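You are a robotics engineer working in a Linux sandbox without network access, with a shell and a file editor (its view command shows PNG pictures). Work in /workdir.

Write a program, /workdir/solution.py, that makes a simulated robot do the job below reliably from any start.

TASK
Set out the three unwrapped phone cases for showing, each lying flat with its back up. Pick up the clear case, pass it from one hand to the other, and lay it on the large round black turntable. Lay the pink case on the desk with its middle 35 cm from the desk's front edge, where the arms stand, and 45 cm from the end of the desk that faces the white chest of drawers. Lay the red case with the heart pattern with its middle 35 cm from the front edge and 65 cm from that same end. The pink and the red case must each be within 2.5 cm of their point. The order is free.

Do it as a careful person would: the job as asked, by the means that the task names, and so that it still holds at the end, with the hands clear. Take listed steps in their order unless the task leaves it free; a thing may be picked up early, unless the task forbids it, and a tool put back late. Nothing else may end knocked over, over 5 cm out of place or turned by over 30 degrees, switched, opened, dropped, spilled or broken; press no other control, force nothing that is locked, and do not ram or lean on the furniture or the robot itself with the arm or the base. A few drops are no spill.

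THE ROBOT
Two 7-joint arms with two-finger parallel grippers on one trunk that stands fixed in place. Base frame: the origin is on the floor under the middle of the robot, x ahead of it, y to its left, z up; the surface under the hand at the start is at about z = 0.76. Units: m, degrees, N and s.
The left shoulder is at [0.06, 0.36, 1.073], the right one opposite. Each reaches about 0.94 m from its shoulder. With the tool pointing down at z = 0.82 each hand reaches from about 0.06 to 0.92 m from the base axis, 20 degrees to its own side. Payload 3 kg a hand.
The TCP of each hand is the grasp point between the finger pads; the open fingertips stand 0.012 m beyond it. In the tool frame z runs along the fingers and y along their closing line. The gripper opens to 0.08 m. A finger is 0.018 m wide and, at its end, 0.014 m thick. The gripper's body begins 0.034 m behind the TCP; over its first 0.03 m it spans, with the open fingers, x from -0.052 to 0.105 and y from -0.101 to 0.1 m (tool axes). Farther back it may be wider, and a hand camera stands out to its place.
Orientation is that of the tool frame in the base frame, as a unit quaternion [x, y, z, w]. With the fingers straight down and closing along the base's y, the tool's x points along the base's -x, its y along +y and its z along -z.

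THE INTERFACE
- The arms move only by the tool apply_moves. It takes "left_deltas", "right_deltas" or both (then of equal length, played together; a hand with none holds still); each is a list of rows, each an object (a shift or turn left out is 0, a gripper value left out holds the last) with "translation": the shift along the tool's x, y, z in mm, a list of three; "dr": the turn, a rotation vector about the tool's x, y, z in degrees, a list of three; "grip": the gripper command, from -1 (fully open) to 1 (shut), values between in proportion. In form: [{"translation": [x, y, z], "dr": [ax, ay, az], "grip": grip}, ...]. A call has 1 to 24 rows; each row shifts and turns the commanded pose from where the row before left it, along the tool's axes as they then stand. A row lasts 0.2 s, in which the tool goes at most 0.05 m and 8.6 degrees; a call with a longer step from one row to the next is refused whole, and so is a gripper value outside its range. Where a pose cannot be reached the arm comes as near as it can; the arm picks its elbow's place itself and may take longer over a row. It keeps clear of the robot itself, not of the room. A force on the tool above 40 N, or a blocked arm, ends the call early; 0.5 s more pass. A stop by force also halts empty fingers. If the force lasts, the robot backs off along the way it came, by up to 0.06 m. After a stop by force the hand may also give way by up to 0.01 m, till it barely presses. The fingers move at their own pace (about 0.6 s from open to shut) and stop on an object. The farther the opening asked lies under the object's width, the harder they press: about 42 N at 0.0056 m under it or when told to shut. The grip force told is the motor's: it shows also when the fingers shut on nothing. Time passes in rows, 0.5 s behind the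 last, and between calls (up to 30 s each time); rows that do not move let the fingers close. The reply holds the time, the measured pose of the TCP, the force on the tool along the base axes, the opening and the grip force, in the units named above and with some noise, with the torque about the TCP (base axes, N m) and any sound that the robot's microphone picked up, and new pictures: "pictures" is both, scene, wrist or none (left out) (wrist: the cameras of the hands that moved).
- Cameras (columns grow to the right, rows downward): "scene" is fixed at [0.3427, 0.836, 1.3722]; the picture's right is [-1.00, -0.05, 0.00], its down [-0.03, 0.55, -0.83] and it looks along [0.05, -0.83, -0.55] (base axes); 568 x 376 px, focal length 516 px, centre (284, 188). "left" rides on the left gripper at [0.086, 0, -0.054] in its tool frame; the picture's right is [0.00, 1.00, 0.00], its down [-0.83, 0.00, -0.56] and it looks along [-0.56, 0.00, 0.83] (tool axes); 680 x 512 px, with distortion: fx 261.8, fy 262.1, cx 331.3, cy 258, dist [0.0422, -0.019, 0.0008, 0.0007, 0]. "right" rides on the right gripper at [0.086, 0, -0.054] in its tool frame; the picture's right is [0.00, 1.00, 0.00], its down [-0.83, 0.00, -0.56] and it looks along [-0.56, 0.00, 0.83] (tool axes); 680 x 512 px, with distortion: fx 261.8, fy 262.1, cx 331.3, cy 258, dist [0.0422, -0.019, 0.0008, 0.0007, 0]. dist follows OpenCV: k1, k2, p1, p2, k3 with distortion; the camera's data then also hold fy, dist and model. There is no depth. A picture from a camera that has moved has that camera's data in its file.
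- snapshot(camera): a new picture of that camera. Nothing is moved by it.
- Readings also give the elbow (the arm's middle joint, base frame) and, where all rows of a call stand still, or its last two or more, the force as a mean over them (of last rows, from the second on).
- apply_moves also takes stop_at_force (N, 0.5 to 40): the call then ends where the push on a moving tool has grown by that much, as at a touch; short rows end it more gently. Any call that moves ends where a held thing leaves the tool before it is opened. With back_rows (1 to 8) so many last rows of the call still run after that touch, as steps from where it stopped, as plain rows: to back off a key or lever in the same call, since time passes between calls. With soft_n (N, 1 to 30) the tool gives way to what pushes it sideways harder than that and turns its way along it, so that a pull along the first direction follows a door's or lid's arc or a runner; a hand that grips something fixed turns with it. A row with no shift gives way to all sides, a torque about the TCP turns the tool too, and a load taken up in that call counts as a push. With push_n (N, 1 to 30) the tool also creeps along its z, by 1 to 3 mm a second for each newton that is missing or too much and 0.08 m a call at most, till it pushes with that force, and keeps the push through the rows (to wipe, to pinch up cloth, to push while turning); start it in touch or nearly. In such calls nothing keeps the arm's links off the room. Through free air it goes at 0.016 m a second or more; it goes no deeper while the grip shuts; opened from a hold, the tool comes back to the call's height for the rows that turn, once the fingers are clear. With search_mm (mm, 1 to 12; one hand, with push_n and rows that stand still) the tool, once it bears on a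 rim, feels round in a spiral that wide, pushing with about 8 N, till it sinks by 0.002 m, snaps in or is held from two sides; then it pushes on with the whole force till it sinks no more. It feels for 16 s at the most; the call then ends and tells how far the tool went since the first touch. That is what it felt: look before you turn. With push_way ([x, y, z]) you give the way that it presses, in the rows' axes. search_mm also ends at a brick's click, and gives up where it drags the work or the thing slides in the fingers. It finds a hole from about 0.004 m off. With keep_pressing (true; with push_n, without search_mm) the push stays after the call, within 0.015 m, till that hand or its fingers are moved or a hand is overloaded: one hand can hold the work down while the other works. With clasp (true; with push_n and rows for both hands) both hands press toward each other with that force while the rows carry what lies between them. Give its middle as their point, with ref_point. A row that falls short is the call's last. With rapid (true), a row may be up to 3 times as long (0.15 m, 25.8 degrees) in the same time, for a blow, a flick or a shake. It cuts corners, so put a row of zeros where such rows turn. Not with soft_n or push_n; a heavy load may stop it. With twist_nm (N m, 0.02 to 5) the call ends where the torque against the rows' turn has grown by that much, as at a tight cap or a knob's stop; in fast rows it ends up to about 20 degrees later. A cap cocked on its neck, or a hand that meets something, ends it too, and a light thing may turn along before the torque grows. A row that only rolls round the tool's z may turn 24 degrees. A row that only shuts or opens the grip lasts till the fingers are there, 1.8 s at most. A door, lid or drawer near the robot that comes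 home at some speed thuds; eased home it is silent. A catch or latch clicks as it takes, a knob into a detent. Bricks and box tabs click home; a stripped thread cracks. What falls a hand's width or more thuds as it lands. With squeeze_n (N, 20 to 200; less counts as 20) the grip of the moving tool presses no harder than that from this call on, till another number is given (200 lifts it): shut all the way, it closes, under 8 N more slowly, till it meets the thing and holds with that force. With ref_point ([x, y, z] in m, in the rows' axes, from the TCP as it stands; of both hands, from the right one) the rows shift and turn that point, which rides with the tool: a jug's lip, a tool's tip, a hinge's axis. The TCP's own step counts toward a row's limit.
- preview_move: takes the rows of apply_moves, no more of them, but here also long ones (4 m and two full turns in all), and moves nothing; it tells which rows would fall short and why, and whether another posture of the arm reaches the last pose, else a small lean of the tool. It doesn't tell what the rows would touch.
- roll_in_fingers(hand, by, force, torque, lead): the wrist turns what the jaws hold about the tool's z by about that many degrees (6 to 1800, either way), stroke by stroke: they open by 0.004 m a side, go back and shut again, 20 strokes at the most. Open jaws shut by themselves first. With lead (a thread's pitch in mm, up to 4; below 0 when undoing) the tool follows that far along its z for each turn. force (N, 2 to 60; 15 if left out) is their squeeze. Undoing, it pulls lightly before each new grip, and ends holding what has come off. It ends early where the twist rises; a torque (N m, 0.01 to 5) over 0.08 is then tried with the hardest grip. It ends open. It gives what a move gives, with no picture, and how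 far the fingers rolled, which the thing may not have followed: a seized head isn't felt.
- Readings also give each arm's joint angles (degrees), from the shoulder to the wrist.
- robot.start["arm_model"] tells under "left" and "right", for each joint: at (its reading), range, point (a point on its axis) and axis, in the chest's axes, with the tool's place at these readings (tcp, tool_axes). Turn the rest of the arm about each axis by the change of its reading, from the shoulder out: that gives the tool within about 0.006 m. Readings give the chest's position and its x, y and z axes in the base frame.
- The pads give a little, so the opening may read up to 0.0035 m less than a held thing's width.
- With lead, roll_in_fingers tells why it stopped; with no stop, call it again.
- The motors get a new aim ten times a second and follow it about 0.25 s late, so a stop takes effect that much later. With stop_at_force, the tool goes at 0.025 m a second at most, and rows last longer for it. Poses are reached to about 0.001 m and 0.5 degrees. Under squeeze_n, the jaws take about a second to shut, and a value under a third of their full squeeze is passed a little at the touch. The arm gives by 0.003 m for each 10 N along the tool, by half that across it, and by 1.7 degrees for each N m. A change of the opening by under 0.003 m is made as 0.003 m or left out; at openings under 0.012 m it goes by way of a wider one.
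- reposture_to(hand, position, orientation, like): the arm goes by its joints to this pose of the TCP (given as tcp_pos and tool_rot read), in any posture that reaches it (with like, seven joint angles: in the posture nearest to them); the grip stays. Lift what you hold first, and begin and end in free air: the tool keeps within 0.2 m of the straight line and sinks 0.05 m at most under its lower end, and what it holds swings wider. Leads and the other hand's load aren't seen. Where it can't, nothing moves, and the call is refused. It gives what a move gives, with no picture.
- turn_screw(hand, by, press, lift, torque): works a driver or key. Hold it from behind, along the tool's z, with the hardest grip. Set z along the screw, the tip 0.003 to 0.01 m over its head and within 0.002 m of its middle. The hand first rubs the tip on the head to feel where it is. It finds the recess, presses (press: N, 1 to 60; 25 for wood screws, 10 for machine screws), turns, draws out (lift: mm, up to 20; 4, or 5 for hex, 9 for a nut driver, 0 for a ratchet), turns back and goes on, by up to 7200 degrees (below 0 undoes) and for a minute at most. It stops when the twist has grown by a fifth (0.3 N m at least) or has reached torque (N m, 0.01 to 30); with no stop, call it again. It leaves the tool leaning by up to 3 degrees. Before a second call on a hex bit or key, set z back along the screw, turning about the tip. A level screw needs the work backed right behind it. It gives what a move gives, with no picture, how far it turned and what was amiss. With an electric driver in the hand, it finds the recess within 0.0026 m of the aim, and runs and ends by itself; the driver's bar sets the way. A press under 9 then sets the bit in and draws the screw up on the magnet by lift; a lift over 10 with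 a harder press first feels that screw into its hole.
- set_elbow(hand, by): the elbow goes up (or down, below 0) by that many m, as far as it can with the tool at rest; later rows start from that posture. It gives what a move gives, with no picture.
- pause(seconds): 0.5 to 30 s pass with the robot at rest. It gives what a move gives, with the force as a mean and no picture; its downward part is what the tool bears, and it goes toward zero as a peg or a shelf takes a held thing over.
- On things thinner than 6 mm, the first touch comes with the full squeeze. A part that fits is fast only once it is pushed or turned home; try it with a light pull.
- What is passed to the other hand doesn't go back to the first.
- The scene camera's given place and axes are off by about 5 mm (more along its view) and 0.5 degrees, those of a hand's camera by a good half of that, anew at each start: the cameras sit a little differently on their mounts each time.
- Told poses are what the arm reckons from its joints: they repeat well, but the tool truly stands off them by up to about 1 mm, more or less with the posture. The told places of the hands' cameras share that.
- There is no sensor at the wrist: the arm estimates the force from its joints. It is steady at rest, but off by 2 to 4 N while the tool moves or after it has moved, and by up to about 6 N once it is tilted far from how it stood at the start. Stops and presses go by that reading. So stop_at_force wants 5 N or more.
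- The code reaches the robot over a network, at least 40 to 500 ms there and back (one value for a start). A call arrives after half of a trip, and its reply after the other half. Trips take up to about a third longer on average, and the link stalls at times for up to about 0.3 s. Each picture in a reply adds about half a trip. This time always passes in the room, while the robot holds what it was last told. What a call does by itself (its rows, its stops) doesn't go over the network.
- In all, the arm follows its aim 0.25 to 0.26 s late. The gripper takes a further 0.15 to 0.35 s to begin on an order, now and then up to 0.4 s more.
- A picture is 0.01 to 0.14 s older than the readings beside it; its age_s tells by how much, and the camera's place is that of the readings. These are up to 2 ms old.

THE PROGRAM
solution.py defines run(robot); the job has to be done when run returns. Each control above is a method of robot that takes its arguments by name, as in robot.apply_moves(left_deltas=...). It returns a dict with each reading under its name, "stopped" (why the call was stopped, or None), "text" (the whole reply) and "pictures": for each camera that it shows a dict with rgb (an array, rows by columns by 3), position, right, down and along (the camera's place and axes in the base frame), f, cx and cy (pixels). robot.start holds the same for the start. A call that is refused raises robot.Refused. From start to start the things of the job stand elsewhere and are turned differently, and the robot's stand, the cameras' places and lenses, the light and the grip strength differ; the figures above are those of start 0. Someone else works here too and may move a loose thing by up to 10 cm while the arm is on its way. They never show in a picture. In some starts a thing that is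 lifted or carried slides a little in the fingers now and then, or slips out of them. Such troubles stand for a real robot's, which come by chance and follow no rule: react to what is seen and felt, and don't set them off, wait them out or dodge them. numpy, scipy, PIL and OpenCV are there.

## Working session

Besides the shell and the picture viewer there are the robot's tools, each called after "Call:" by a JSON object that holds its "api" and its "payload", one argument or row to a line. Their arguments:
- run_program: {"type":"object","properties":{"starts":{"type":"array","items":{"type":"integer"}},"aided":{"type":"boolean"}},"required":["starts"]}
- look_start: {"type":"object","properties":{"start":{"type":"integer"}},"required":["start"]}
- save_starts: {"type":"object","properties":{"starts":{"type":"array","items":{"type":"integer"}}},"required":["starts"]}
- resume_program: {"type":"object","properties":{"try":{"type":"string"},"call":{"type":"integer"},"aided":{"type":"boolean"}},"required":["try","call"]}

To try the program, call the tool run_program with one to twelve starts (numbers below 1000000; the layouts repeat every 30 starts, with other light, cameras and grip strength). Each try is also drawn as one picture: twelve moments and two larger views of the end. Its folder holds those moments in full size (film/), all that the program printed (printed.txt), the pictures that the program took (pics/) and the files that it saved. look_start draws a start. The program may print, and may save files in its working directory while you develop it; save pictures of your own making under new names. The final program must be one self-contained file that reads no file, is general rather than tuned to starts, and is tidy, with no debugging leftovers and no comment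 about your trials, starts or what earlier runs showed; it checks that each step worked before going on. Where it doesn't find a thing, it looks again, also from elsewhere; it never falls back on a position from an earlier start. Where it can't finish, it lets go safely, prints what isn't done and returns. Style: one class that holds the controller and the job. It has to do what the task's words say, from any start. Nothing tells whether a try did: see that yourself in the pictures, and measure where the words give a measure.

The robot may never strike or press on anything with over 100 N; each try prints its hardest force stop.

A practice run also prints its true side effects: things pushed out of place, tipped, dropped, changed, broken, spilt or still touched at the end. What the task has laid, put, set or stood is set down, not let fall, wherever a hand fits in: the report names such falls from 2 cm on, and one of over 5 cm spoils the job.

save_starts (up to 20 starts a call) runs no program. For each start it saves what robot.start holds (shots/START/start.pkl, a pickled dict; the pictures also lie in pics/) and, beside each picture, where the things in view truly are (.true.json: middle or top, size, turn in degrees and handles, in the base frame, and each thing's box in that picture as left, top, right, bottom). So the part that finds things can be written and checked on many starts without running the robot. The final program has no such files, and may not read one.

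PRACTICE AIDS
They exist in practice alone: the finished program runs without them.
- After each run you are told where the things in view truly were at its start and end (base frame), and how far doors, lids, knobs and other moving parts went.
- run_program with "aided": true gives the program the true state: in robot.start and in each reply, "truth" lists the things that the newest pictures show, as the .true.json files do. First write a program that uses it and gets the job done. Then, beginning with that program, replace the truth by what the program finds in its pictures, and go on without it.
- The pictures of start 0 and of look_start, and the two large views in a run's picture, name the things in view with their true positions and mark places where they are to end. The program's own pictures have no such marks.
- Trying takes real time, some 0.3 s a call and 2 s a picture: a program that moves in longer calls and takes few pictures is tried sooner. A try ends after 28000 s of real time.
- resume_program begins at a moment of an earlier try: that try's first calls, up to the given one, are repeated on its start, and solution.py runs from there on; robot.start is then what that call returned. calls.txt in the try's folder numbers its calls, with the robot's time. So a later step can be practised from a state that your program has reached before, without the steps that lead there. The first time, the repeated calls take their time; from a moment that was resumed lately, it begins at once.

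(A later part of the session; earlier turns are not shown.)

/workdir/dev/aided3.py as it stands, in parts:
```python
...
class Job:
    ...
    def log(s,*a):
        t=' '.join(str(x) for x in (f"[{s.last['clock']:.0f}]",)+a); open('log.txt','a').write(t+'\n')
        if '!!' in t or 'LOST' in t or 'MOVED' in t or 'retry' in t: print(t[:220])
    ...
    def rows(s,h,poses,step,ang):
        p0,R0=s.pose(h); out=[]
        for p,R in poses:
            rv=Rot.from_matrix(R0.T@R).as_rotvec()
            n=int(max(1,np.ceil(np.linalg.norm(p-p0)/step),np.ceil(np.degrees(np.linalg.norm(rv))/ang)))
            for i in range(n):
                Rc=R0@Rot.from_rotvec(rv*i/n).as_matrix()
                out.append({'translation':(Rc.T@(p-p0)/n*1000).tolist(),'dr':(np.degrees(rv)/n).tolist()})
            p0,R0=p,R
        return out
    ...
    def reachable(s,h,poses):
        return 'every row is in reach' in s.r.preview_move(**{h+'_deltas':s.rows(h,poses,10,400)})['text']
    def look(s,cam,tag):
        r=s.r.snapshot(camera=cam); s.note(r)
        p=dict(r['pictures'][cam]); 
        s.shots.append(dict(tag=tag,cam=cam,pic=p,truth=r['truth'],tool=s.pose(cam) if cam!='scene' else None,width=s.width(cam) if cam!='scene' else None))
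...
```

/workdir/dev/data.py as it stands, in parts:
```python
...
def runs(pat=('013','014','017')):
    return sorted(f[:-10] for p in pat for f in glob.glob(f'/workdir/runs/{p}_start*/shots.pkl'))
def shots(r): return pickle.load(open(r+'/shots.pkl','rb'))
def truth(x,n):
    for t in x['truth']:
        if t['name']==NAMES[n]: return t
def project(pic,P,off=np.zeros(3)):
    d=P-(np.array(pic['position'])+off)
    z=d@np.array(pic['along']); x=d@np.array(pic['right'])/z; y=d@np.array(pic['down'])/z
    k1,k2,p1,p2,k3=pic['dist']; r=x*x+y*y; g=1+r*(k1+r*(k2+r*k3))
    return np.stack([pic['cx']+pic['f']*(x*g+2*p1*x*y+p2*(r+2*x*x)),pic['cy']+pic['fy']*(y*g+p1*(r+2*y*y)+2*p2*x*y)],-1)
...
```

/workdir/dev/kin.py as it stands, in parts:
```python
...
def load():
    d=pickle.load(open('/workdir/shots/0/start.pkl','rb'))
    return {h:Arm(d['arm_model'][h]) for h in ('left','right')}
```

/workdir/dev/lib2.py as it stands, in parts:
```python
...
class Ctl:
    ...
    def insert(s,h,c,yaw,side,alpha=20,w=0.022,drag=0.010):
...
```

View /workdir/dev/o.png

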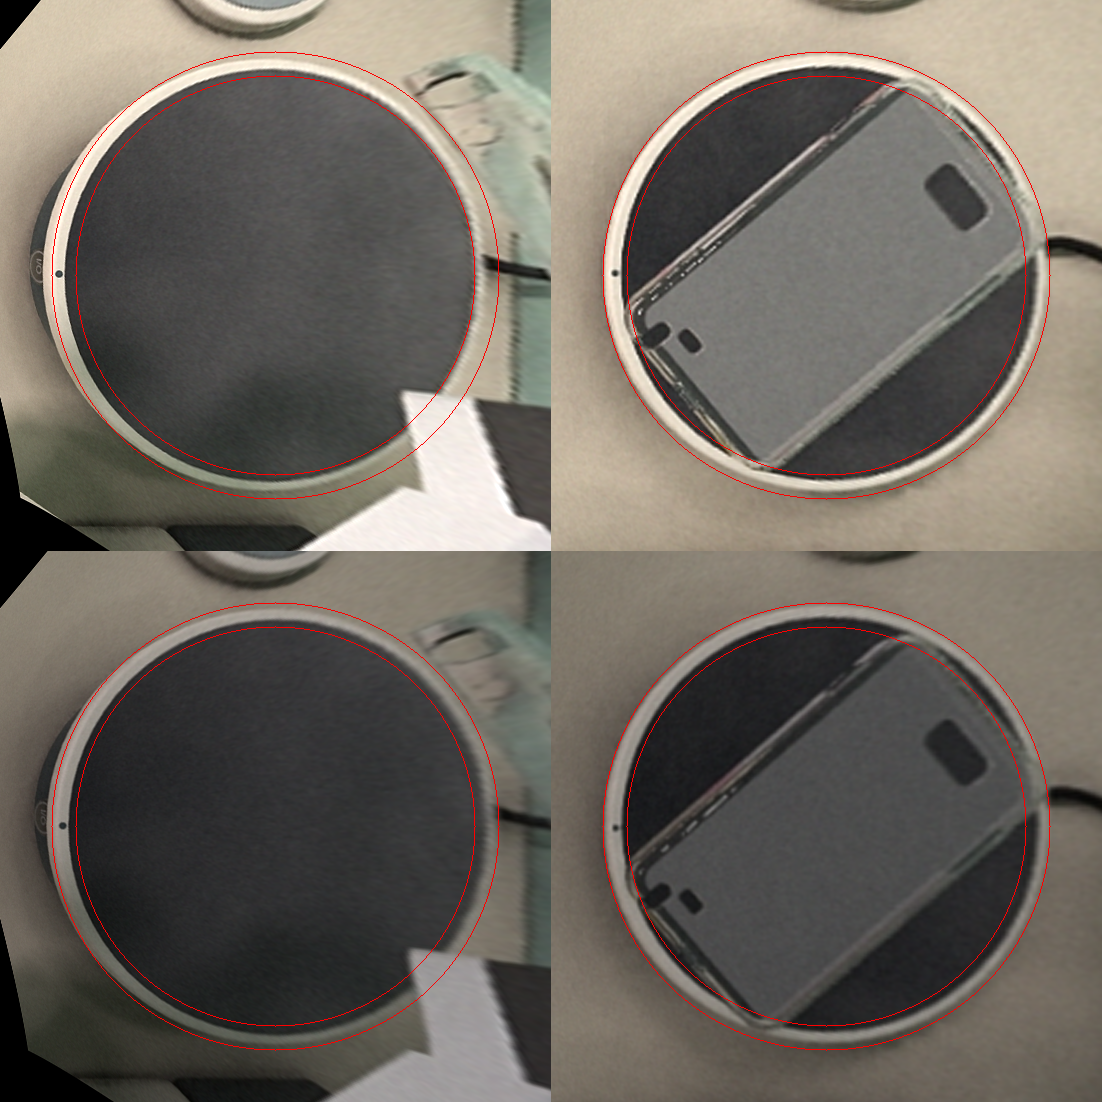

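```bash
cd /workdir; grep -h " pick " runs/017*/log.txt | awk '{print $3,$5,$7,$8,$10}' | sort | tr '\n' ';' | cut -c1-1800; echo; head -12 runs/017_start13/log.txt | cut -c1-170; ls runs/017_start13; grep -h "left the tool" runs/*/log.txt runs/*/printed.txt | head -2 | cut -c1-330
```

```text
clear 3.0 0.7608 False 0.0137;clear 3.4 0.7614 True 0.0138;clear 3.4 0.7618 True 0.0136;clear 3.5 0.761 True 0.0136;clear 3.5 0.7615 True 0.014;clear 3.5 0.7618 True 0.0137;clear 3.5 0.7621 True 0.0137;clear 3.5 0.7634 False 0.0138;clear 3.6 0.7605 False 0.0136;clear 3.6 0.7611 True 0.0136;clear 3.7 0.7617 True 0.0139;clear 3.8 0.761 True 0.0136;pink 2.9 0.7618 True 0.0137;pink 3.2 0.7617 True 0.0137;pink 3.4 0.7609 True 0.0138;pink 3.4 0.7614 True 0.0136;pink 3.5 0.7618 True 0.0136;pink 3.5 0.7619 True 0.0137;pink 3.6 0.7719 False 0.0116;pink 3.6 0.7719 False 0.0118;pink 3.7 0.7615 True 0.0136;pink 3.7 0.762 True 0.0139;pink 3.8 0.7605 True 0.0139;pink 3.9 0.7603 True 0.0138;pink 3.9 0.7616 True 0.0136;pink 4.2 0.7611 True 0.0136;red 2.9 0.7611 False 0.0138;red 3.3 0.7614 True 0.0137;red 3.3 0.7616 True 0.0139;red 3.3 0.7619 True 0.0136;red 3.5 0.762 True 0.0139;red 3.7 0.7622 True 0.0136;red 3.7 0.7718 False 0.012;red 3.8 0.7609 True 0.0137;red 3.8 0.7619 True 0.0136;red 3.8 0.762 True 0.0138;red 3.9 0.7615 True 0.0136;red 4.1 0.7616 True 0.0137;red 4.1 0.7619 True 0.0137;

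[12] plan clear left -1 45 [30, 0, 24, 138, 0, 42, -36]
[26] pick clear depth 3.5 tip 0.7634 False w 0.0138 q [28, 28, 20, 135, -27, 20, -18]
[32] present clear [0.519, 0.002, 0.835] 89.0 tilt 29 w 0.0138 0.08 f 17.1 0.0
[43] passed 0.0108 clear [0.519, 0.003, 0.837] 89.0 tilt 29 w 0.0194 0.0109 f 0.1 41.9
[50] over clear [0.759, -0.196, 0.856] 41.0 tilt 28 w 0.0194 0.0109 f 0.0 42.0
[66] laid clear [0.758, -0.196, 0.805] 40.0 tilt 0 w 0.0194 0.0799 f 0.1 0.0
[76] plan pink left -1 45 [66, 12, -1, 122, 0, 46, -24]
[82] MOVED at near pink [0.273, -0.103, 0.766] -1.0 tilt 0 w 0.0224 0.0799 f 0.1 0.1
[86] plan pink left -1 45 [59, 8, 2, 128, 0, 45, -30]
[100] pick pink depth 3.4 tip 0.7609 True w 0.0138 q [52, 31, 7, 127, -9, 23, -24]
[104] held pink [0.539, -0.051, 0.796] 0.0 tilt 1 w 0.0136 0.0799 f 20.8 0.0
[110] laid pink [0.538, -0.051, 0.766] 0.0 tilt 0 w 0.0186 0.0799 f 0.2 0.0
calls.txt
film
film.png
log.txt
pics
printed.txt
shots.pkl
solution.py
[109] !! left [0.3921 0.2298 0.804 ] err [-0.5  0.2  0.5] 0.2 F [1.1, 0.6, -0.3] q [-21, 10, 35, 162, -31, 12, -46] w 0.0 stopped in row 4 (left hand): the held thing left the tool; the commanded pose is now the measured one
[109] !! left [0.3921 0.2298 0.804 ] err [-0.5  0.2  0.5] 0.2 F [1.1, 0.6, -0.3] q [-21, 10, 35, 162, -31, 12, -46] w 0.0 stopped in row 4 (left hand): the held thing left the tool; the commanded pose is now the measured
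```

```bash
cd /workdir; cat > dev/final.py <<'E'
"""Sets out the three phone cases, backs up: the clear one on the turntable, by way of both hands,
and the pink and the red one on their points of the desk.

A case is wider than the jaws open, so it is lifted by the bridge between its camera hole and its
end: one finger goes into the hole, the other stays outside. The hand cameras find a case by
fitting its outline and its hole to the steps of colour in a picture.

A pose is a pair (position, axes), with the axes as columns. The pose of a case has its origin in
the middle of its rim, x towards the camera hole and z out of its back. Units: m, degrees, N.
"""
import cv2
import numpy as np
from scipy.spatial.transform import Rotation

X, Y, UP = np.eye(3)

# The job: metres from the desk's front edge and from its end by the chest of drawers.
POINTS = {"pink": (0.35, 0.45), "red": (0.35, 0.65)}
TOLERANCE = 0.012
TRIES = 5

# The things.
DESK = 0.760
PLATTER = DESK + 0.039
PLATTER_RADIUS = 0.0825
CASE_HALF = np.array([0.0745, 0.043])
CASE_HEIGHT = 0.012
HOLE = np.array([0.052, -0.0055])
HOLE_HALF = np.array([0.00725, 0.0125])

# How they look: the step in (log R/G, log B/G, log light) from the ground to the case's back, how
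# far that step may stray, and the (inset, height) profile of the edge that makes it.
OPAQUE_WALL = [(0.0, 0.0), (0.0, 0.007), (0.0015, 0.0102), (0.005, 0.012)]
CLEAR_WALL = [(0.005, 0.0115)]
HOLE_WALL = [(0.0, 0.012), (0.0, 0.011)]
LOOKS = {
    "pink": ((0.63, 0.32, 0.0), (0.2, 0.2, 2.0), OPAQUE_WALL),
    "red": ((0.85, -0.13, 0.0), (0.25, 0.25, 2.5), OPAQUE_WALL),
    "clear": ((-0.018, 0.032, 0.0), (0.028, 0.028, 0.4), CLEAR_WALL),
    "clear on black": ((0.0, 0.0, 0.5), (0.15, 0.15, 0.2), CLEAR_WALL),
}

# The robot.
SIGN = {"left": 1, "right": -1}
OTHER = {"left": "right", "right": "left"}
SHOULDER = np.array([0.06, 0.36])
CAMERA = np.array([0.086, 0.0, -0.054])
CAMERA_TILT = 34.0
FULL_OPENING = 0.08
# Edges of a dark finger pad in the tool frame, with y counted from the pad's face.
PAD_EDGES = np.array([
    [(0.0084, 0.0010, 0.0096), (0.0084, 0.0080, 0.0096)],
    [(0.0084, 0.0093, 0.0076), (0.0084, 0.0093, -0.0064)],
    [(0.0064, 0.0082, -0.0055), (-0.0076, 0.0082, -0.0055)],
    [(-0.0087, 0.0075, -0.0055), (-0.0087, 0.0020, -0.0055)],
])
FACING_POSTURE = [35, 15, -13, 138, 97, 58, -58]
LOOKOUTS = [("right", 0.47, -0.22), ("left", 0.47, 0.22), ("right", 0.6, -0.3), ("left", 0.6, 0.1),
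            ("right", 0.42, -0.05), ("left", 0.5, 0.42)]

# The grips.
ENTRY_OPENING = 0.022
BRIDGE_OPENING = 0.0118
RELEASE_OPENING = 0.019
ENTRY_LEAN = 20.0
BRIDGE = np.array([0.067, -0.0055, 0.0145])
CORNER = np.array([-0.073, 0.037, 0.006])


def unit(vector):
    return vector / np.linalg.norm(vector)


def wrap(angle):
    return (angle + 180) % 360 - 180


def bearing(vector):
    return np.degrees(np.arctan2(vector[1], vector[0]))


def turn(axis, angle):
    return Rotation.from_rotvec(np.radians(angle) * np.asarray(axis, float)).as_matrix()


def sloped(heading, slope=0.0):
    """Axes of a case whose hole end points along the heading and dips by the slope."""
    return turn(UP, heading) @ turn(Y, slope)


def tool_axes(along, closing):
    return np.column_stack([np.cross(closing, along), closing, along])


def compose(outer, inner):
    return outer[0] + outer[1] @ inner[0], outer[1] @ inner[1]


def inverse(pose):
    return -pose[1].T @ pose[0], pose[1].T


def shifted(pose, shift):
    return pose[0] + shift, pose[1]


def placed(point, target, axes):
    """The pose with these axes that brings a point of its own frame to the target."""
    return target - axes @ point, axes


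def distance(a, b):
    """How far two poses are apart, in metres and in degrees."""
    return np.linalg.norm(a[0] - b[0]), np.degrees(Rotation.from_matrix(a[1].T @ b[1]).magnitude())


def near(a, b, metres, degrees):
    return bool(np.all(np.less(distance(a, b), (metres, degrees))))


def box_edges(half, corner, count):
    """Points on the straight sides of a rounded rectangle, and their outward normals."""
    normals = np.array([[1.0, 0.0], [0.0, 1.0], [-1.0, 0.0], [0.0, -1.0]])
    along = np.linspace(-1, 1, count)[:, None]
    points = [normal * half + along * np.abs(normal[::-1]) * (half - corner) for normal in normals]
    return np.concatenate(points), np.repeat(normals, count, axis=0)


def lattice(span, count):
    steps = [np.linspace(-reach, reach, count) for reach in span]
    return np.stack(np.meshgrid(*steps), -1).reshape(-1, len(span))


def climb(score, start, span):
    """Coarse-to-fine search for the best score(trials, spacing) within the span of the start."""
    best, span = np.array(start, float), np.array(span, float)
    while span[0] > 0.0003:
        trials = best + lattice(span, 7)
        best = trials[score(trials, span[0] / 3).argmax()]
        span /= 2.5
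    return best


class CaseDisplay:
    """The controller and the job."""

    def __init__(self, robot):
        self.robot = robot
        self.state = robot.start
        self.mount = {hand: CAMERA for hand in SIGN}
        self.desk = None
        self.turntable = None
        self.cases = {}
        self.held = None
        self.passed = False

    # ---- Moving ----

    def pose(self, hand):
        axes = Rotation.from_quat(self.state[f"{hand}_tool_rot"]).as_matrix()
        return np.array(self.state[f"{hand}_tcp_pos"], float), axes

    def opening(self, hand):
        return self.state[f"{hand}_gripper_width"]

    def rows(self, hand, path, step, angle):
        """Cuts a path of tool poses into rows of at most that step and angle."""
        rows = []
        for (start, axes), (end, end_axes) in zip([self.pose(hand)] + path, path):
            rotation = Rotation.from_matrix(axes.T @ end_axes).as_rotvec(degrees=True)
            count = int(max(np.linalg.norm(end - start) / step, np.linalg.norm(rotation) / angle)) + 1
            for k in range(count):
                now = axes @ Rotation.from_rotvec(rotation * k / count, degrees=True).as_matrix()
                rows.append({"translation": (1000 * now.T @ (end - start) / count).tolist(),
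                             "dr": (rotation / count).tolist()})
        return rows

    def apply(self, hand, rows, **options):
        self.state = self.robot.apply_moves(**{f"{hand}_deltas": rows}, **options)
        return self.state["stopped"]

    def move(self, hand, *path, step=0.04, angle=8.0):
        """Follows the path through free air and makes sure that the tool got there."""
        rows = self.rows(hand, list(path), step, angle)
        for first in range(0, len(rows), 24):
            stop = self.apply(hand, rows[first:first + 24])
            if stop:
                raise RuntimeError(stop)
        if not near(self.pose(hand), path[-1], 0.005, 3.0):
            raise RuntimeError(f"the {hand} hand fell short of its aim")

    def feel(self, hand, pose, force=5.0, step=0.0015):
        """Goes slowly towards the pose until it touches something; tells whether it did."""
        return bool(self.apply(hand, self.rows(hand, [pose], step, 8.0)[:24], stop_at_force=force))

    def rise(self, hand, height, step=0.04):
        lift = height - self.pose(hand)[0][2]
        if lift > 0.002:
            self.apply(hand, self.rows(hand, [shifted(self.pose(hand), lift * UP)], step, 8.0))

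    def jaws(self, hand, opening):
        self.apply(hand, [{"grip": 1 - 2 * opening / FULL_OPENING}])
        return self.opening(hand)

    def in_reach(self, hand, path):
        reply = self.robot.preview_move(**{f"{hand}_deltas": self.rows(hand, path, 10.0, 400.0)})
        return "every row is in reach" in reply["text"]

    @staticmethod
    def posture(hand, pose):
        """Rough joint angles of the elbow-up posture for a tool that points down."""
        sign = SIGN[hand]
        azimuth = bearing(pose[0][:2] - SHOULDER * (1, sign))
        roll = wrap(sign * (bearing(pose[1][:, 1]) - 90 - azimuth) + 45) - 45
        return [-sign * azimuth, 10, 0, 140, 0, 35, roll]

    def travel(self, hand, pose, posture=None):
        """Takes an empty hand to the pose by its joints, well above the desk."""
        if near(self.pose(hand), pose, 0.002, 1.0):
            return
        self.rise(hand, 0.98)
        self.state = self.robot.reposture_to(
            hand=hand, position=pose[0].tolist(),
            orientation=Rotation.from_matrix(pose[1]).as_quat().tolist(),
            like=[float(joint) for joint in posture or self.posture(hand, pose)])
        if self.state["stopped"] or not near(self.pose(hand), pose, 0.01, 5.0):
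            raise RuntimeError(f"the {hand} arm did not get through")

    def park(self, hand):
        self.travel(hand, (np.array([0.52, 0.42 * SIGN[hand], 1.08]), tool_axes(-UP, Y)))

    # ---- Seeing ----

    def look(self, hand):
        self.apply(hand, [{"translation": [0, 0, 0]}], pictures="wrist")
        return self.view(hand)

    def look_down(self, hand, x, y, height=1.1):
        """Takes a picture with the camera pointing straight down."""
        self.park(OTHER[hand])
        self.travel(hand, (np.array([x, y, height]), tool_axes(-UP, Y) @ turn(Y, CAMERA_TILT)))
        return self.look(hand)

    def view(self, hand):
        """The newest picture of that hand as log colours, with the hand itself blanked out."""
        picture = self.state["pictures"][hand]
        position, axes = self.pose(hand)
        view = dict(picture, position=position + axes @ self.mount[hand],
                    axes=np.column_stack([picture["right"], picture["down"], picture["along"]]))
        red, green, blue = cv2.split(np.log(picture["rgb"].astype(np.float32) + 12))
        light = (red + green + blue) / 3
        colour = cv2.GaussianBlur(cv2.merge([red - green, blue - green, light]), (0, 0), 1.0)
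        finger = np.array([(x, y + self.opening(hand) / 2, z) for x in (-0.011, 0.012)
                           for y, z in [(-0.001, 0.013), (0.016, 0.013), (0.0, -0.034), (0.026, -0.034)]])
        body = np.array([(x, y, -0.034) for x in (-0.01, 0.019) for y in (-0.08, 0.0, 0.08)])
        for part in (finger, finger * (1, -1, 1), body):
            outline = cv2.convexHull(self.pixels(view, position + part @ axes.T)).astype(np.int32)
            cv2.fillConvexPoly(colour, outline, (np.nan,) * 3)
        colour[max(outline[..., 1].min(), 0) + 15:] = np.nan
        return dict(view, colour=colour, light=light)

    @staticmethod
    def pixels(view, points):
        x, y, depth = np.moveaxis((points - view["position"]) @ view["axes"], -1, 0)
        x, y = x / np.maximum(depth, 1e-4), y / np.maximum(depth, 1e-4)
        k1, k2, p1, p2, k3 = view["dist"]
        square = np.minimum(x * x + y * y, 3.0)
        gain = 1 + square * (k1 + square * (k2 + square * k3))
        column = view["cx"] + view["f"] * (x * gain + 2 * p1 * x * y + p2 * (square + 2 * x * x))
        row = view["cy"] + view["fy"] * (y * gain + p1 * (square + 2 * y * y) + 2 * p2 * x * y)
        return np.clip(np.stack([column, row], -1), -5000, 5000).astype(np.float32)

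    @staticmethod
    def sample(image, pixels):
        values = cv2.remap(image, pixels.reshape(len(pixels), -1, 2), None, cv2.INTER_LINEAR,
                           borderValue=(np.nan,) * 4)
        return values.reshape(pixels.shape[:-1] + image.shape[2:])

    def steps(self, view, image, inside, outside):
        return (self.sample(image, self.pixels(view, inside))
                - self.sample(image, self.pixels(view, outside)))

    def top_view(self, view, image, height, cell=0.0025):
        """The picture as a map of the level plane at that height, and the place of each cell."""
        xs, ys = np.arange(0.05, 1.0, cell), np.arange(-0.85, 0.7, cell)
        places = np.stack(np.broadcast_arrays(xs[:, None], ys, height), -1)
        return self.sample(image, self.pixels(view, places)), places

    def measure_camera(self, hand, view):
        """Finds where the camera sits on its mount from the outline of the finger pads."""
        position, axes = self.pose(hand)
        light = cv2.GaussianBlur(view["light"], (0, 0), 0.7)
        ends = PAD_EDGES + Y * self.opening(hand) / 2
        ends = np.concatenate([ends, ends[:, ::-1] * (1, -1, 1)])
        points = ends[:, :1] + (ends[:, 1:] - ends[:, :1]) * np.linspace(0, 1, 8)[:, None]

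        def score(shifts, _spacing=None):
            pixels = self.pixels(view, position + (points - shifts[:, None, None]) @ axes.T)
            along = pixels[:, :, -1:] - pixels[:, :, :1]
            across = along[..., ::-1] * np.float32([1.2, -1.2]) / np.linalg.norm(along, axis=-1, keepdims=True)
            steps = self.sample(light, pixels + across) - self.sample(light, pixels - across)
            return np.nan_to_num(np.tanh(steps / 0.8)).mean(axis=(1, 2))

        trials = lattice([0.011] * 3, 27)
        shift = climb(score, trials[score(trials).argmax()], [0.001] * 3)
        if score(shift[None])[0] < 0.4:
            return False
        self.mount[hand] = self.mount[hand] + shift
        return True

    def measure_desk(self, view):
        """Finds the desk's corner between the front edge and the end by the chest of drawers."""
        top, places = self.top_view(view, view["colour"], DESK)
        below = (np.abs(places - view["position"])[..., :2] < (0.1, 0.2)).all(-1)
        bare = (np.abs(top - np.nanmedian(top[below], axis=0)) < (0.12, 0.12, 0.9)).all(-1)
        bare = cv2.morphologyEx(bare.astype(np.uint8), cv2.MORPH_OPEN, np.ones((5, 5), np.uint8))
        _, labels, stats, _ = cv2.connectedComponentsWithStats(bare, connectivity=4)
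        desk = labels == 1 + stats[1:, cv2.CC_STAT_AREA].argmax()

        def border(axis):
            mask, seen, where = (np.swapaxes(a, 0, axis) for a in (desk, np.isfinite(top[..., 0]), places))
            first, lines = mask.argmax(0), np.arange(mask.shape[1])
            real = (first > 3) & seen[first - 3, lines]
            return ((where[first, lines] + where[first - 1, lines]) / 2)[real]

        front = border(0)
        front = front[np.abs(front[:, 0] - np.median(front[:, 0])) < 0.02] if len(front) else front
        if len(front) < 100:
            return False
        dx, dy, x, y = cv2.fitLine(front[:, :2].astype(np.float32), cv2.DIST_WELSCH, 0.003, 0, 0).ravel()
        edge = np.array([x, y, DESK]), sloped(bearing(np.sign(dy) * np.array([dx, dy])) - 90)
        end = (border(1) - edge[0]) @ edge[1]
        end = end[(end[:, 0] > 0.02) & (end[:, 0] < 0.2), 1]
        if len(end) < 30 or np.median(np.abs(end - np.median(end))) > 0.004:
            return False
        self.desk = compose(edge, (np.median(end) * Y, np.eye(3)))
        return True

    def measure_turntable(self, view):
        """Finds the large black disc inside its light rim."""
        angles = np.linspace(0, 2 * np.pi, 24, endpoint=False)
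        spokes = np.column_stack([np.cos(angles), np.sin(angles), 0 * angles])
        light = view["colour"][..., 2].copy()

        def steps(centres, spacing):
            centres = np.insert(centres, 2, PLATTER, axis=1)[:, None]
            gap = max(spacing, 0.002)
            return -self.steps(view, light, centres + (PLATTER_RADIUS - gap) * spokes,
                               centres + (PLATTER_RADIUS + gap) * spokes)

        def score(centres, spacing):
            return np.nan_to_num(np.tanh(steps(centres, spacing) / 0.6)).mean(1)

        trials = view["position"][:2] + lattice([0.45, 0.45], 170)
        centre = climb(score, trials[score(trials, 0.005).argmax()], [0.006, 0.006])
        if np.mean(steps(centre[None], 0.003) > 0.35) < 0.7:
            return False
        self.turntable = np.append(centre, PLATTER)
        return True

    @staticmethod
    def likeness(look):
        """Weights that turn a step of colour into 1 if it is just the step of that look."""
        step, spread, _ = LOOKS[look]
        weights = np.divide(step, np.square(spread))
        return (weights / (weights @ step)).astype(np.float32)

    def fit(self, view, look, pose, reach=0.006, swing=4.0):
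        """Slides and turns a case in its plane till its edges lie on those in the picture.

        Returns its pose and the share of its edges that the picture bears out.
        """
        step, spread, wall = LOOKS[look]
        eye = (view["position"] - pose[0]) @ pose[1]
        rim, outward = box_edges(CASE_HALF, 0.012, 12)
        hole, inward = box_edges(HOLE_HALF, 0.004, 5)
        parts = []
        for points, normals, profile in ((rim, outward, wall), (hole + HOLE, -inward, HOLE_WALL)):
            inset, height = np.array(profile).T
            slant = ((points - eye[:2]) * normals).sum(1, keepdims=True) / (eye[2] - CASE_HEIGHT / 2)
            outmost = np.argmax(slant * height - inset, axis=1)
            parts.append(np.column_stack([points - inset[outmost, None] * normals, height[outmost], normals]))
        edges = np.concatenate(parts)
        points, normals = edges[:, :3], edges[:, 3:] @ np.eye(2, 3)
        pixel = np.linalg.norm(eye) / view["f"]

        def steps(image, moves, gap):
            turns = Rotation.from_rotvec(moves[:, 2:] * UP, degrees=True).as_matrix().swapaxes(1, 2)
            sides = [(moves * (1, 1, 0))[:, None] + (points + way * gap * normals) @ turns for way in (-1, 1)]
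            return self.steps(view, image, *(pose[0] + side @ pose[1].T for side in sides))

        alike = view["colour"] @ self.likeness(look)
        move = climb(lambda moves, spacing: np.nan_to_num(
            np.tanh(1.2 * steps(alike, moves, max(spacing, 1.5 * pixel)))).sum(1),
            np.zeros(3), [reach, reach, swing])
        found = steps(view["colour"], move[None], max(2.5 * pixel, 0.002))[0]
        size = found @ self.likeness(look)
        stray = np.linalg.norm((found - size[:, None] * step) / spread, axis=1)
        agreed, seen = (size > 0.35) & (size < 3) & (stray < 1), np.isfinite(size)
        quality = np.mean([agreed[part].sum() / max(seen[part].sum(), 0.6 * len(seen[part]))
                           for part in np.split(np.arange(len(edges)), [len(rim)])])
        return compose(pose, (move * (1, 1, 0), turn(UP, move[2]))), quality

    def search(self, view, look, height=DESK):
        """Looks all over the picture for a case that lies back up at that height."""
        cell, margin = 0.0025, 36
        top, places = self.top_view(view, view["colour"] @ self.likeness(look), height + 0.009, cell)
        slope = np.nan_to_num(np.stack(np.gradient(cv2.GaussianBlur(top, (0, 0), 0.8)), -1))
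        size = np.linalg.norm(slope, axis=-1, keepdims=True)
        slope = np.pad(slope * np.exp(-(size / 1.2) ** 2) / (size + 0.1), [(margin, margin)] * 2 + [(0, 0)])
        points, normals = box_edges(CASE_HALF - LOOKS[look][2][0][0], 0.012, 8)
        best, headings = np.zeros(top.shape), np.zeros(top.shape)
        for heading in range(0, 180, 4):
            axes = sloped(heading)[:2, :2]
            score = np.zeros(top.shape, np.float32)
            for side, normal in zip(np.split(points, 4), normals[::8]):
                across = slope @ np.float32(axes @ normal)
                for i, j in np.rint(side @ axes.T / cell).astype(int) + margin:
                    score -= across[i:i + top.shape[0], j:j + top.shape[1]]
            headings[score > best] = heading
            best = np.maximum(best, score)
        fits = []
        for _ in range(6):
            i, j = np.unravel_index(best.argmax(), best.shape)
            best[max(i - 10, 0):i + 11, max(j - 10, 0):j + 11] = 0
            for flip in (0, 180):
                guess = np.append(places[i, j, :2], height), sloped(headings[i, j] + flip)
                fits.append(self.fit(view, look, guess))
        pose, quality = max(fits, key=lambda fit: fit[1])
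        return pose if quality > 0.7 else None

    def find(self, name):
        """Finds a case on the desk: first from above where it last was, then from elsewhere."""
        lookouts = list(LOOKOUTS)
        if name in self.cases:
            x, y, _ = self.cases.pop(name)[0]
            lookouts.insert(0, ("left" if y > 0 else "right", np.clip(x + 0.06, 0.45, 0.62), y, 1.03))
        for lookout in lookouts:
            case = self.search(self.look_down(*lookout), name)
            if case is not None:
                self.cases[name] = case
                return case
        raise RuntimeError("it is nowhere to be seen lying back up")

    def look_at_turntable(self):
        position = self.turntable + (-0.07, 0.0, 0.17)
        self.park("left")
        self.travel("right", (position, tool_axes(-UP, Y)))
        return self.look("right")

    def survey(self):
        """Measures both cameras, the desk and the turntable, and notes where the cases lie."""
        measured = set()
        for hand, x, y in LOOKOUTS:
            view = self.look_down(hand, x, y)
            if hand not in measured and self.measure_camera(hand, view):
                measured.add(hand)
                view = self.view(hand)
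            if self.desk is None and hand == "right":
                self.measure_desk(view)
            for name in ("clear", *POINTS):
                case = None if name in self.cases else self.search(view, name)
                if case is not None:
                    self.cases[name] = case
            if len(measured) == 2 and self.desk is not None and len(self.cases) == 3:
                break
        if self.desk is None:
            raise RuntimeError("the desk's edges were not found")
        for hand, y in (("right", -0.25), ("right", -0.05), ("right", -0.42), ("left", 0.2)):
            self.park(OTHER[hand])
            self.travel(hand, (np.array([0.6, y, 1.03]), tool_axes(-UP, Y)))
            if self.measure_turntable(self.look(hand)):
                break

    # ---- Handling ----

    @staticmethod
    def bridge_grip(side):
        """The tool's pose on a case held by its bridge; the side tells which finger is in the hole."""
        return BRIDGE, tool_axes(-UP, -side * X)

    @staticmethod
    def entry(case, side):
        """Gives the tool's pose for a place of the finger's heel over the hole and a lean."""
        heel = np.array([0.0, side * (ENTRY_OPENING / 2 + 0.014), 0.012])

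        def tool(drag, height, lean):
            spot = np.array([HOLE[0] - 0.0015 - drag, HOLE[1], CASE_HEIGHT + height])
            return compose(case, placed(heel, spot, turn(Y, -lean) @ tool_axes(-UP, -side * X)))

        return tool

    def carry_path(self, hand, grip, start, stops):
        """Tool poses that take a case through the stops, turning the way that the wrist allows."""
        path = []
        for (position, axes), stop in zip([start] + stops, stops):
            before, after = (self.posture(hand, compose(pose, grip)) for pose in ((position, axes), stop))
            yaw = SIGN[hand] * (after[6] - before[6] - after[0] + before[0])
            rest = Rotation.from_matrix(axes.T @ turn(UP, -yaw) @ stop[1]).as_rotvec()
            for part in np.linspace(0, 1, int(abs(yaw) // 45) + 2)[1:]:
                turned = turn(UP, yaw * part) @ axes @ Rotation.from_rotvec(rest * part).as_matrix()
                path.append(compose((position + part * (stop[0] - position), turned), grip))
        return path

    def approach(self, hands, case, stops):
        """Brings a hand over the case that can both take it and carry it through the stops."""
        wrist = (case[0] - 0.025 * case[1][:, 0])[:2]
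        hands = sorted(hands, key=lambda hand: np.linalg.norm(wrist - SHOULDER * (1, SIGN[hand])) < 0.34)
        lifted = shifted(case, 0.03 * UP)
        for hand in hands:
            def room(side):
                rolls = [self.posture(hand, compose(pose, self.bridge_grip(side)))[6] for pose in (case, stops[0])]
                return min(45, *(164 - abs(roll + 45) for roll in rolls)) - side * SIGN[hand] / 2

            self.park(OTHER[hand])
            for side in sorted((1, -1), key=room, reverse=True):
                tool, grip = self.entry(case, side), self.bridge_grip(side)
                try:
                    self.travel(hand, tool(0, 0.18, 0))
                except self.robot.Refused:
                    continue
                path = [tool(0, 0.11, 0), tool(0, 0, ENTRY_LEAN), tool(0.01, 0, ENTRY_LEAN),
                        compose(case, grip), compose(lifted, grip)]
                if self.in_reach(hand, path + self.carry_path(hand, grip, lifted, stops)):
                    return hand, side
        return None

    def grip_bridge(self, hand, tool, case):
        """Wedges the leaning finger into the hole, rights it, and closes on the bridge."""
        self.move(hand, tool(0, 0.003, ENTRY_LEAN), step=0.012)
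        if not self.feel(hand, tool(0, -0.007, ENTRY_LEAN)):
            return False
        height = self.pose(hand)[0][2] - tool(0, 0, ENTRY_LEAN)[0][2] + 0.0011
        path = [tool(0, height, ENTRY_LEAN)]
        path += [tool(0.01 + 0.0008 * k, height, ENTRY_LEAN * (1 - k / 5)) for k in range(6)]
        self.move(hand, *path, step=0.003, angle=4.1)
        bottom = case[0][2] + BRIDGE[2]
        self.feel(hand, (np.append(path[-1][0][:2], bottom), path[-1][1]))
        return self.pose(hand)[0][2] < bottom + 0.004 and 0.0127 < self.jaws(hand, BRIDGE_OPENING) < 0.016

    def pick(self, name, hands, stops):
        """Picks a case up by its bridge and carries it through the stops; gives the hand and grip."""
        for _ in range(TRIES):
            expected = self.cases[name] if name in self.cases else self.find(name)
            choice = self.approach(hands, expected, stops)
            if choice is None:
                return None
            hand, side = choice
            self.jaws(hand, ENTRY_OPENING)
            self.move(hand, self.entry(expected, side)(0, 0.11, 0))
            case, quality = self.fit(self.look(hand), name, expected, reach=0.012, swing=5.0)
            if quality > 0.7:
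                self.cases[name] = case
                tool = self.entry(case, side)
                self.move(hand, tool(0, 0.045, 0), tool(0, 0.04, ENTRY_LEAN), tool(0, 0.028, ENTRY_LEAN),
                          step=0.025, angle=4.1)
                again, quality = self.fit(self.look(hand), name, case)
                if quality > 0.5 and near(again, case, 0.004, 3.0) and self.grip_bridge(hand, tool, case):
                    grip = self.bridge_grip(side)
                    self.held = hand, grip, compose(self.pose(hand), inverse(grip))
                    lifted = shifted(self.held[2], 0.03 * UP)
                    self.move(hand, compose(lifted, grip), step=0.01)
                    self.move(hand, *self.carry_path(hand, grip, lifted, stops), step=0.03)
                    if self.opening(hand) < 0.0124:
                        raise RuntimeError("it slipped from the fingers")
                    return hand, grip
                self.jaws(hand, RELEASE_OPENING)
                self.rise(hand, DESK + 0.05, step=0.008)
            self.find(name)
        raise RuntimeError("it could not be picked up")

    def set_down(self, hand, grip, case):
        """Lowers a case that is held by its bridge to that pose and takes the finger out."""
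        self.move(hand, compose(shifted(case, 0.012 * UP), grip), step=0.01)
        self.feel(hand, compose(case, grip), force=6.0, step=0.004)
        self.jaws(hand, RELEASE_OPENING)
        self.held = None
        self.rise(hand, case[0][2] + 0.04, step=0.008)

    def lay(self, name, hands, goal):
        """Picks a case up with one of these hands and lays it at the goal."""
        taken = self.pick(name, hands, [shifted(goal, 0.03 * UP)])
        if taken is None:
            raise RuntimeError("it is out of reach")
        self.cases[name] = goal
        self.set_down(*taken, goal)

    def pass_clear_case(self):
        """The left hand picks the clear case up; the right one takes it over by a corner.

        Gives the right tool's pose on the case.
        """
        spot = self.desk[0] + 0.33 * self.desk[1][:, 0]
        offered = np.array([spot[0], 0.0, DESK + 0.07]), sloped(90, 28)
        stops = [(offered[0] - 0.04 * UP, sloped(90)), offered]
        if self.pick("clear", ["left"], stops) is None:
            raise RuntimeError("it is out of the left hand's reach")
        along, _, back = offered[1].T
        grip = CORNER, tool_axes(X, UP)
        taking = shifted(compose(offered, grip), 0.004 * back)
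        self.travel("right", shifted(taking, 0.08 * UP - 0.1 * along), FACING_POSTURE)
        self.jaws("right", 0.056)
        self.move("right", shifted(taking, -0.05 * along))
        self.move("right", taking, step=0.012)
        if not 0.009 < self.jaws("right", 0.0) < 0.014:
            self.jaws("right", 0.056)
            self.move("right", shifted(taking, -0.06 * along), step=0.02)
            self.park("right")
            raise RuntimeError("the right hand missed it")
        self.jaws("left", RELEASE_OPENING)
        self.held, self.passed = ("right", grip, None), True
        self.move("left", shifted(self.pose("left"), 0.035 * back), step=0.01)
        self.move("left", shifted(self.pose("left"), 0.06 * UP + 0.04 * Y))
        case, quality = self.fit(self.look("left"), "clear", compose(self.pose("right"), inverse(grip)),
                                 reach=0.009, swing=8.0)
        self.park("left")
        return compose(inverse(case), self.pose("right")) if quality > 0.5 else grip

    def lower_by_corner(self, grip, goal):
        """Rests the far end of the case at the goal, then lets its corner down on the lower finger."""
        far_end, corner = CASE_HALF[0] * X, np.array([-CASE_HALF[0], CORNER[1], 0.0])
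        heading = bearing(goal[1][:, 0])

        def tilted(slope):
            return placed(far_end, goal[0] + goal[1] @ far_end, sloped(heading, slope))

        def under_corner(slope):
            pad = np.array([0.0, -FULL_OPENING / 2, -0.0015])
            target = compose(tilted(slope), (corner, np.eye(3)))[0]
            return placed(pad, target, sloped(heading, 57) @ tool_axes(X, UP))

        self.move("right", shifted(compose(tilted(27), grip), 0.003 * UP), step=0.008)
        self.jaws("right", FULL_OPENING / 2)
        self.jaws("right", FULL_OPENING)
        self.held = None
        self.move("right", under_corner(11), step=0.005, angle=3.0)
        self.feel("right", shifted(under_corner(0), -0.008 * UP), force=6.0, step=0.003)
        self.move("right", shifted(self.pose("right"), 0.022 * goal[1] @ unit(corner)), step=0.004)
        self.rise("right", goal[0][2] + 0.08, step=0.015)

    def corner_goal(self):
        """Where the clear case goes: its held corner overhangs, so that the finger gets out."""
        axes = sloped(42)
        return self.turntable + 0.019 * axes @ unit(CORNER * (1, 1, 0)), axes

    def lay_clear_case(self):
        if self.turntable is None:
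            raise RuntimeError("the turntable was not found")
        if self.passed:
            self.lay("clear", ["right"], (self.turntable, sloped(90)))
            return
        self.measure_turntable(self.look_at_turntable())
        grip = self.pass_clear_case()
        position, axes = self.corner_goal()
        over = compose((position + 0.065 * UP, axes @ turn(Y, 27)), grip)
        self.move("right", shifted(self.pose("right"), 0.02 * UP), over, step=0.03)
        self.measure_turntable(self.look("right"))
        if self.opening("right") < 0.009:
            raise RuntimeError("it slipped from the fingers")
        self.lower_by_corner(grip, self.corner_goal())

    def let_go(self):
        """Sets down whatever is still held and takes both hands away from the desk."""
        if self.held:
            hand, grip, origin = self.held
            if origin is not None and self.opening(hand) > 0.0124:
                case = compose(self.pose(hand), inverse(grip))
                self.move(hand, *self.carry_path(hand, grip, case, [shifted(origin, 0.03 * UP)]), step=0.03)
                self.set_down(hand, grip, origin)
            self.held = None
        for hand in SIGN:
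            self.rise(hand, DESK + 0.06, step=0.008)
            self.park(hand)

    # ---- The job ----

    def goal(self, name):
        return compose(self.desk, (np.array([*POINTS[name], 0.0]), np.eye(3)))

    def is_done(self, name):
        """Looks whether that case lies where it belongs, back up."""
        if name != "clear":
            return np.linalg.norm(self.find(name)[0] - self.goal(name)[0]) < TOLERANCE
        if not self.passed:
            return False
        case = self.search(self.look_at_turntable(), "clear on black", PLATTER)
        return case is not None and np.linalg.norm(case[0] - self.turntable) < 0.06

    def is_blocked(self, name):
        """Whether another case lies on that one's point."""
        if name not in POINTS:
            return False
        position, axes = self.goal(name)
        rim = box_edges(CASE_HALF, 0.0, 8)[0] @ np.eye(2, 3)
        return any((np.abs((case[0] + rim @ case[1].T - position) @ axes)[:, :2] < CASE_HALF + 0.015).all(1).any()
                   for other, case in self.cases.items() if other != name)

    def set_out(self, name):
        for _ in range(TRIES):
            try:
                if name == "clear":
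                    self.lay_clear_case()
                else:
                    hands = ["left", "right"] if name == "red" else ["right", "left"]
                    self.lay(name, hands, self.goal(name))
                if self.is_done(name):
                    return
            except (RuntimeError, self.robot.Refused) as problem:
                print(f"The {name} case: {problem}")
                self.let_go()
                self.cases.pop(name, None)

    def run(self):
        undone = ["clear", *POINTS]
        try:
            self.survey()
            for _ in range(2):
                while undone:
                    name = min(undone, key=self.is_blocked)
                    self.set_out(name)
                    undone.remove(name)
                undone = [name for name in ("clear", *POINTS) if not self.is_done(name)]
            self.let_go()
        except (RuntimeError, self.robot.Refused) as problem:
            print(f"Stopped: {problem}")
        print(f"Not done: {', '.join(undone)}." if undone else "All three cases are set out.")


def run(robot):
    CaseDisplay(robot).run()
E
cat > dev/stub.py <<'E'
import sys; sys.path.insert(0,'/workdir/dev')
import data, numpy as np, importlib, final as F
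from scipy.spatial.transform import Rotation
class R: start={}
def job(): return F.CaseDisplay(R)
def view(J,x):
    h=x['cam']; p,A=x['tool']
    J.state={h+'_tcp_pos':p,h+'_tool_rot':Rotation.from_matrix(A).as_quat(),h+'_gripper_width':x['width'],'pictures':{h:x['pic']}}
    return J.view(h)
def tpose(x,n):
    t=data.truth(x,n)
    return None if t is None or t['tilt']>5 else (np.array(t['centre'])-0.006*F.UP,F.sloped(t['yaw']+90))
E
cat > dev/t5.py <<'E'
from stub import *
import pickle,time
np.set_printoptions(suppress=True,linewidth=200,precision=2)
offs,g=pickle.load(open('/workdir/dev/offs.pkl','rb'))
A=[];B=[];C=[]
for r in data.runs():
    S=data.shots(r); J=job()
    for x in S[:2]:
        ok=J.measure_camera(x['cam'],view(J,x)); A.append(np.r_[(J.mount[x['cam']]-F.CAMERA-offs[r,x['cam']])*1000,ok])
    x=S[1]; ok=J.measure_desk(view(J,x)); d=data.truth(x,'desk')['centre']; o=np.array([d[0]-0.3805,d[1]-0.95])
    B.append(np.r_[(J.goal('pink')[0][:2]-o-[.35,.45])*1000,(J.goal('red')[0][:2]-o-[.35,.65])*1000,F.bearing(J.desk[1][:,0])] if ok else [np.nan]*5)
    row=[]
    for tag in('turntable','laid clear','over'):
        X=[x for x in S if x['tag']==tag]
        if X and J.measure_turntable(view(J,X[0])): row+=list((J.turntable-data.truth(X[0],'tt')['top'])[:2]*1000)
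        else: row+=[np.nan]*2
    C.append(row)
for M in (A,B,C):
    M=np.array(M); print(np.nanmin(M,0),np.nanmedian(M,0),np.nanmax(M,0),np.isnan(M).sum(0),sep='\n'); print()
E
cd dev; time python3 t5.py
```

```text
[-1.02 -0.53 -0.19  1.  ]
[-0.77 -0.01  0.11  1.  ]
[-0.59  0.34  0.42  1.  ]
[0 0 0 0]

[  -4.13 -184.23   -4.08 -184.23   -0.24]
[  -1.3  -149.23   -1.06 -149.23    0.  ]
[  4.25 -86.25   4.25 -86.25   0.54]
[0 0 0 0 0]

[-2.86 -4.14 -1.45 -2.93 -2.63 -3.01]
[-0.36 -0.31  0.38 -0.45 -1.12  0.  ]
[3.56 0.78 2.4  0.81 1.54 1.5 ]
[0 0 0 0 1 1]

real	0m13.406s
user	0m11.894s
sys	0m2.041s
```

```bash
cd /workdir/dev; cat > t6.py <<'E'
from stub import *
import cv2
from PIL import Image
ims=[]
for r in data.runs()[0:22:6]:
    S=data.shots(r); J=job(); v=view(J,S[1])
    top,pl=J.top_view(v,v['colour'],F.DESK)
    below=(np.abs(pl-v['position'])[...,:2]<(0.1,0.2)).all(-1)
    d=top-np.nanmedian(top[below],axis=0)
    rgb=np.nan_to_num(J.top_view(v,S[1]['pic']['rgb'].astype(np.float32),F.DESK)[0])
    bare=(np.abs(d)<(0.12,0.12,0.9)).all(-1)
    g=lambda a:np.dstack([np.nan_to_num(np.clip(a,0,255))]*3)
    ims.append(np.hstack([a[:260,:340] for a in(rgb,g(128+d[...,0]*400),g(128+d[...,1]*400),g(bare*255.))]))
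Image.fromarray(np.vstack(ims).astype(np.uint8)).save('o.png')
E
python3 t6.py
```

```text
(no output)
```

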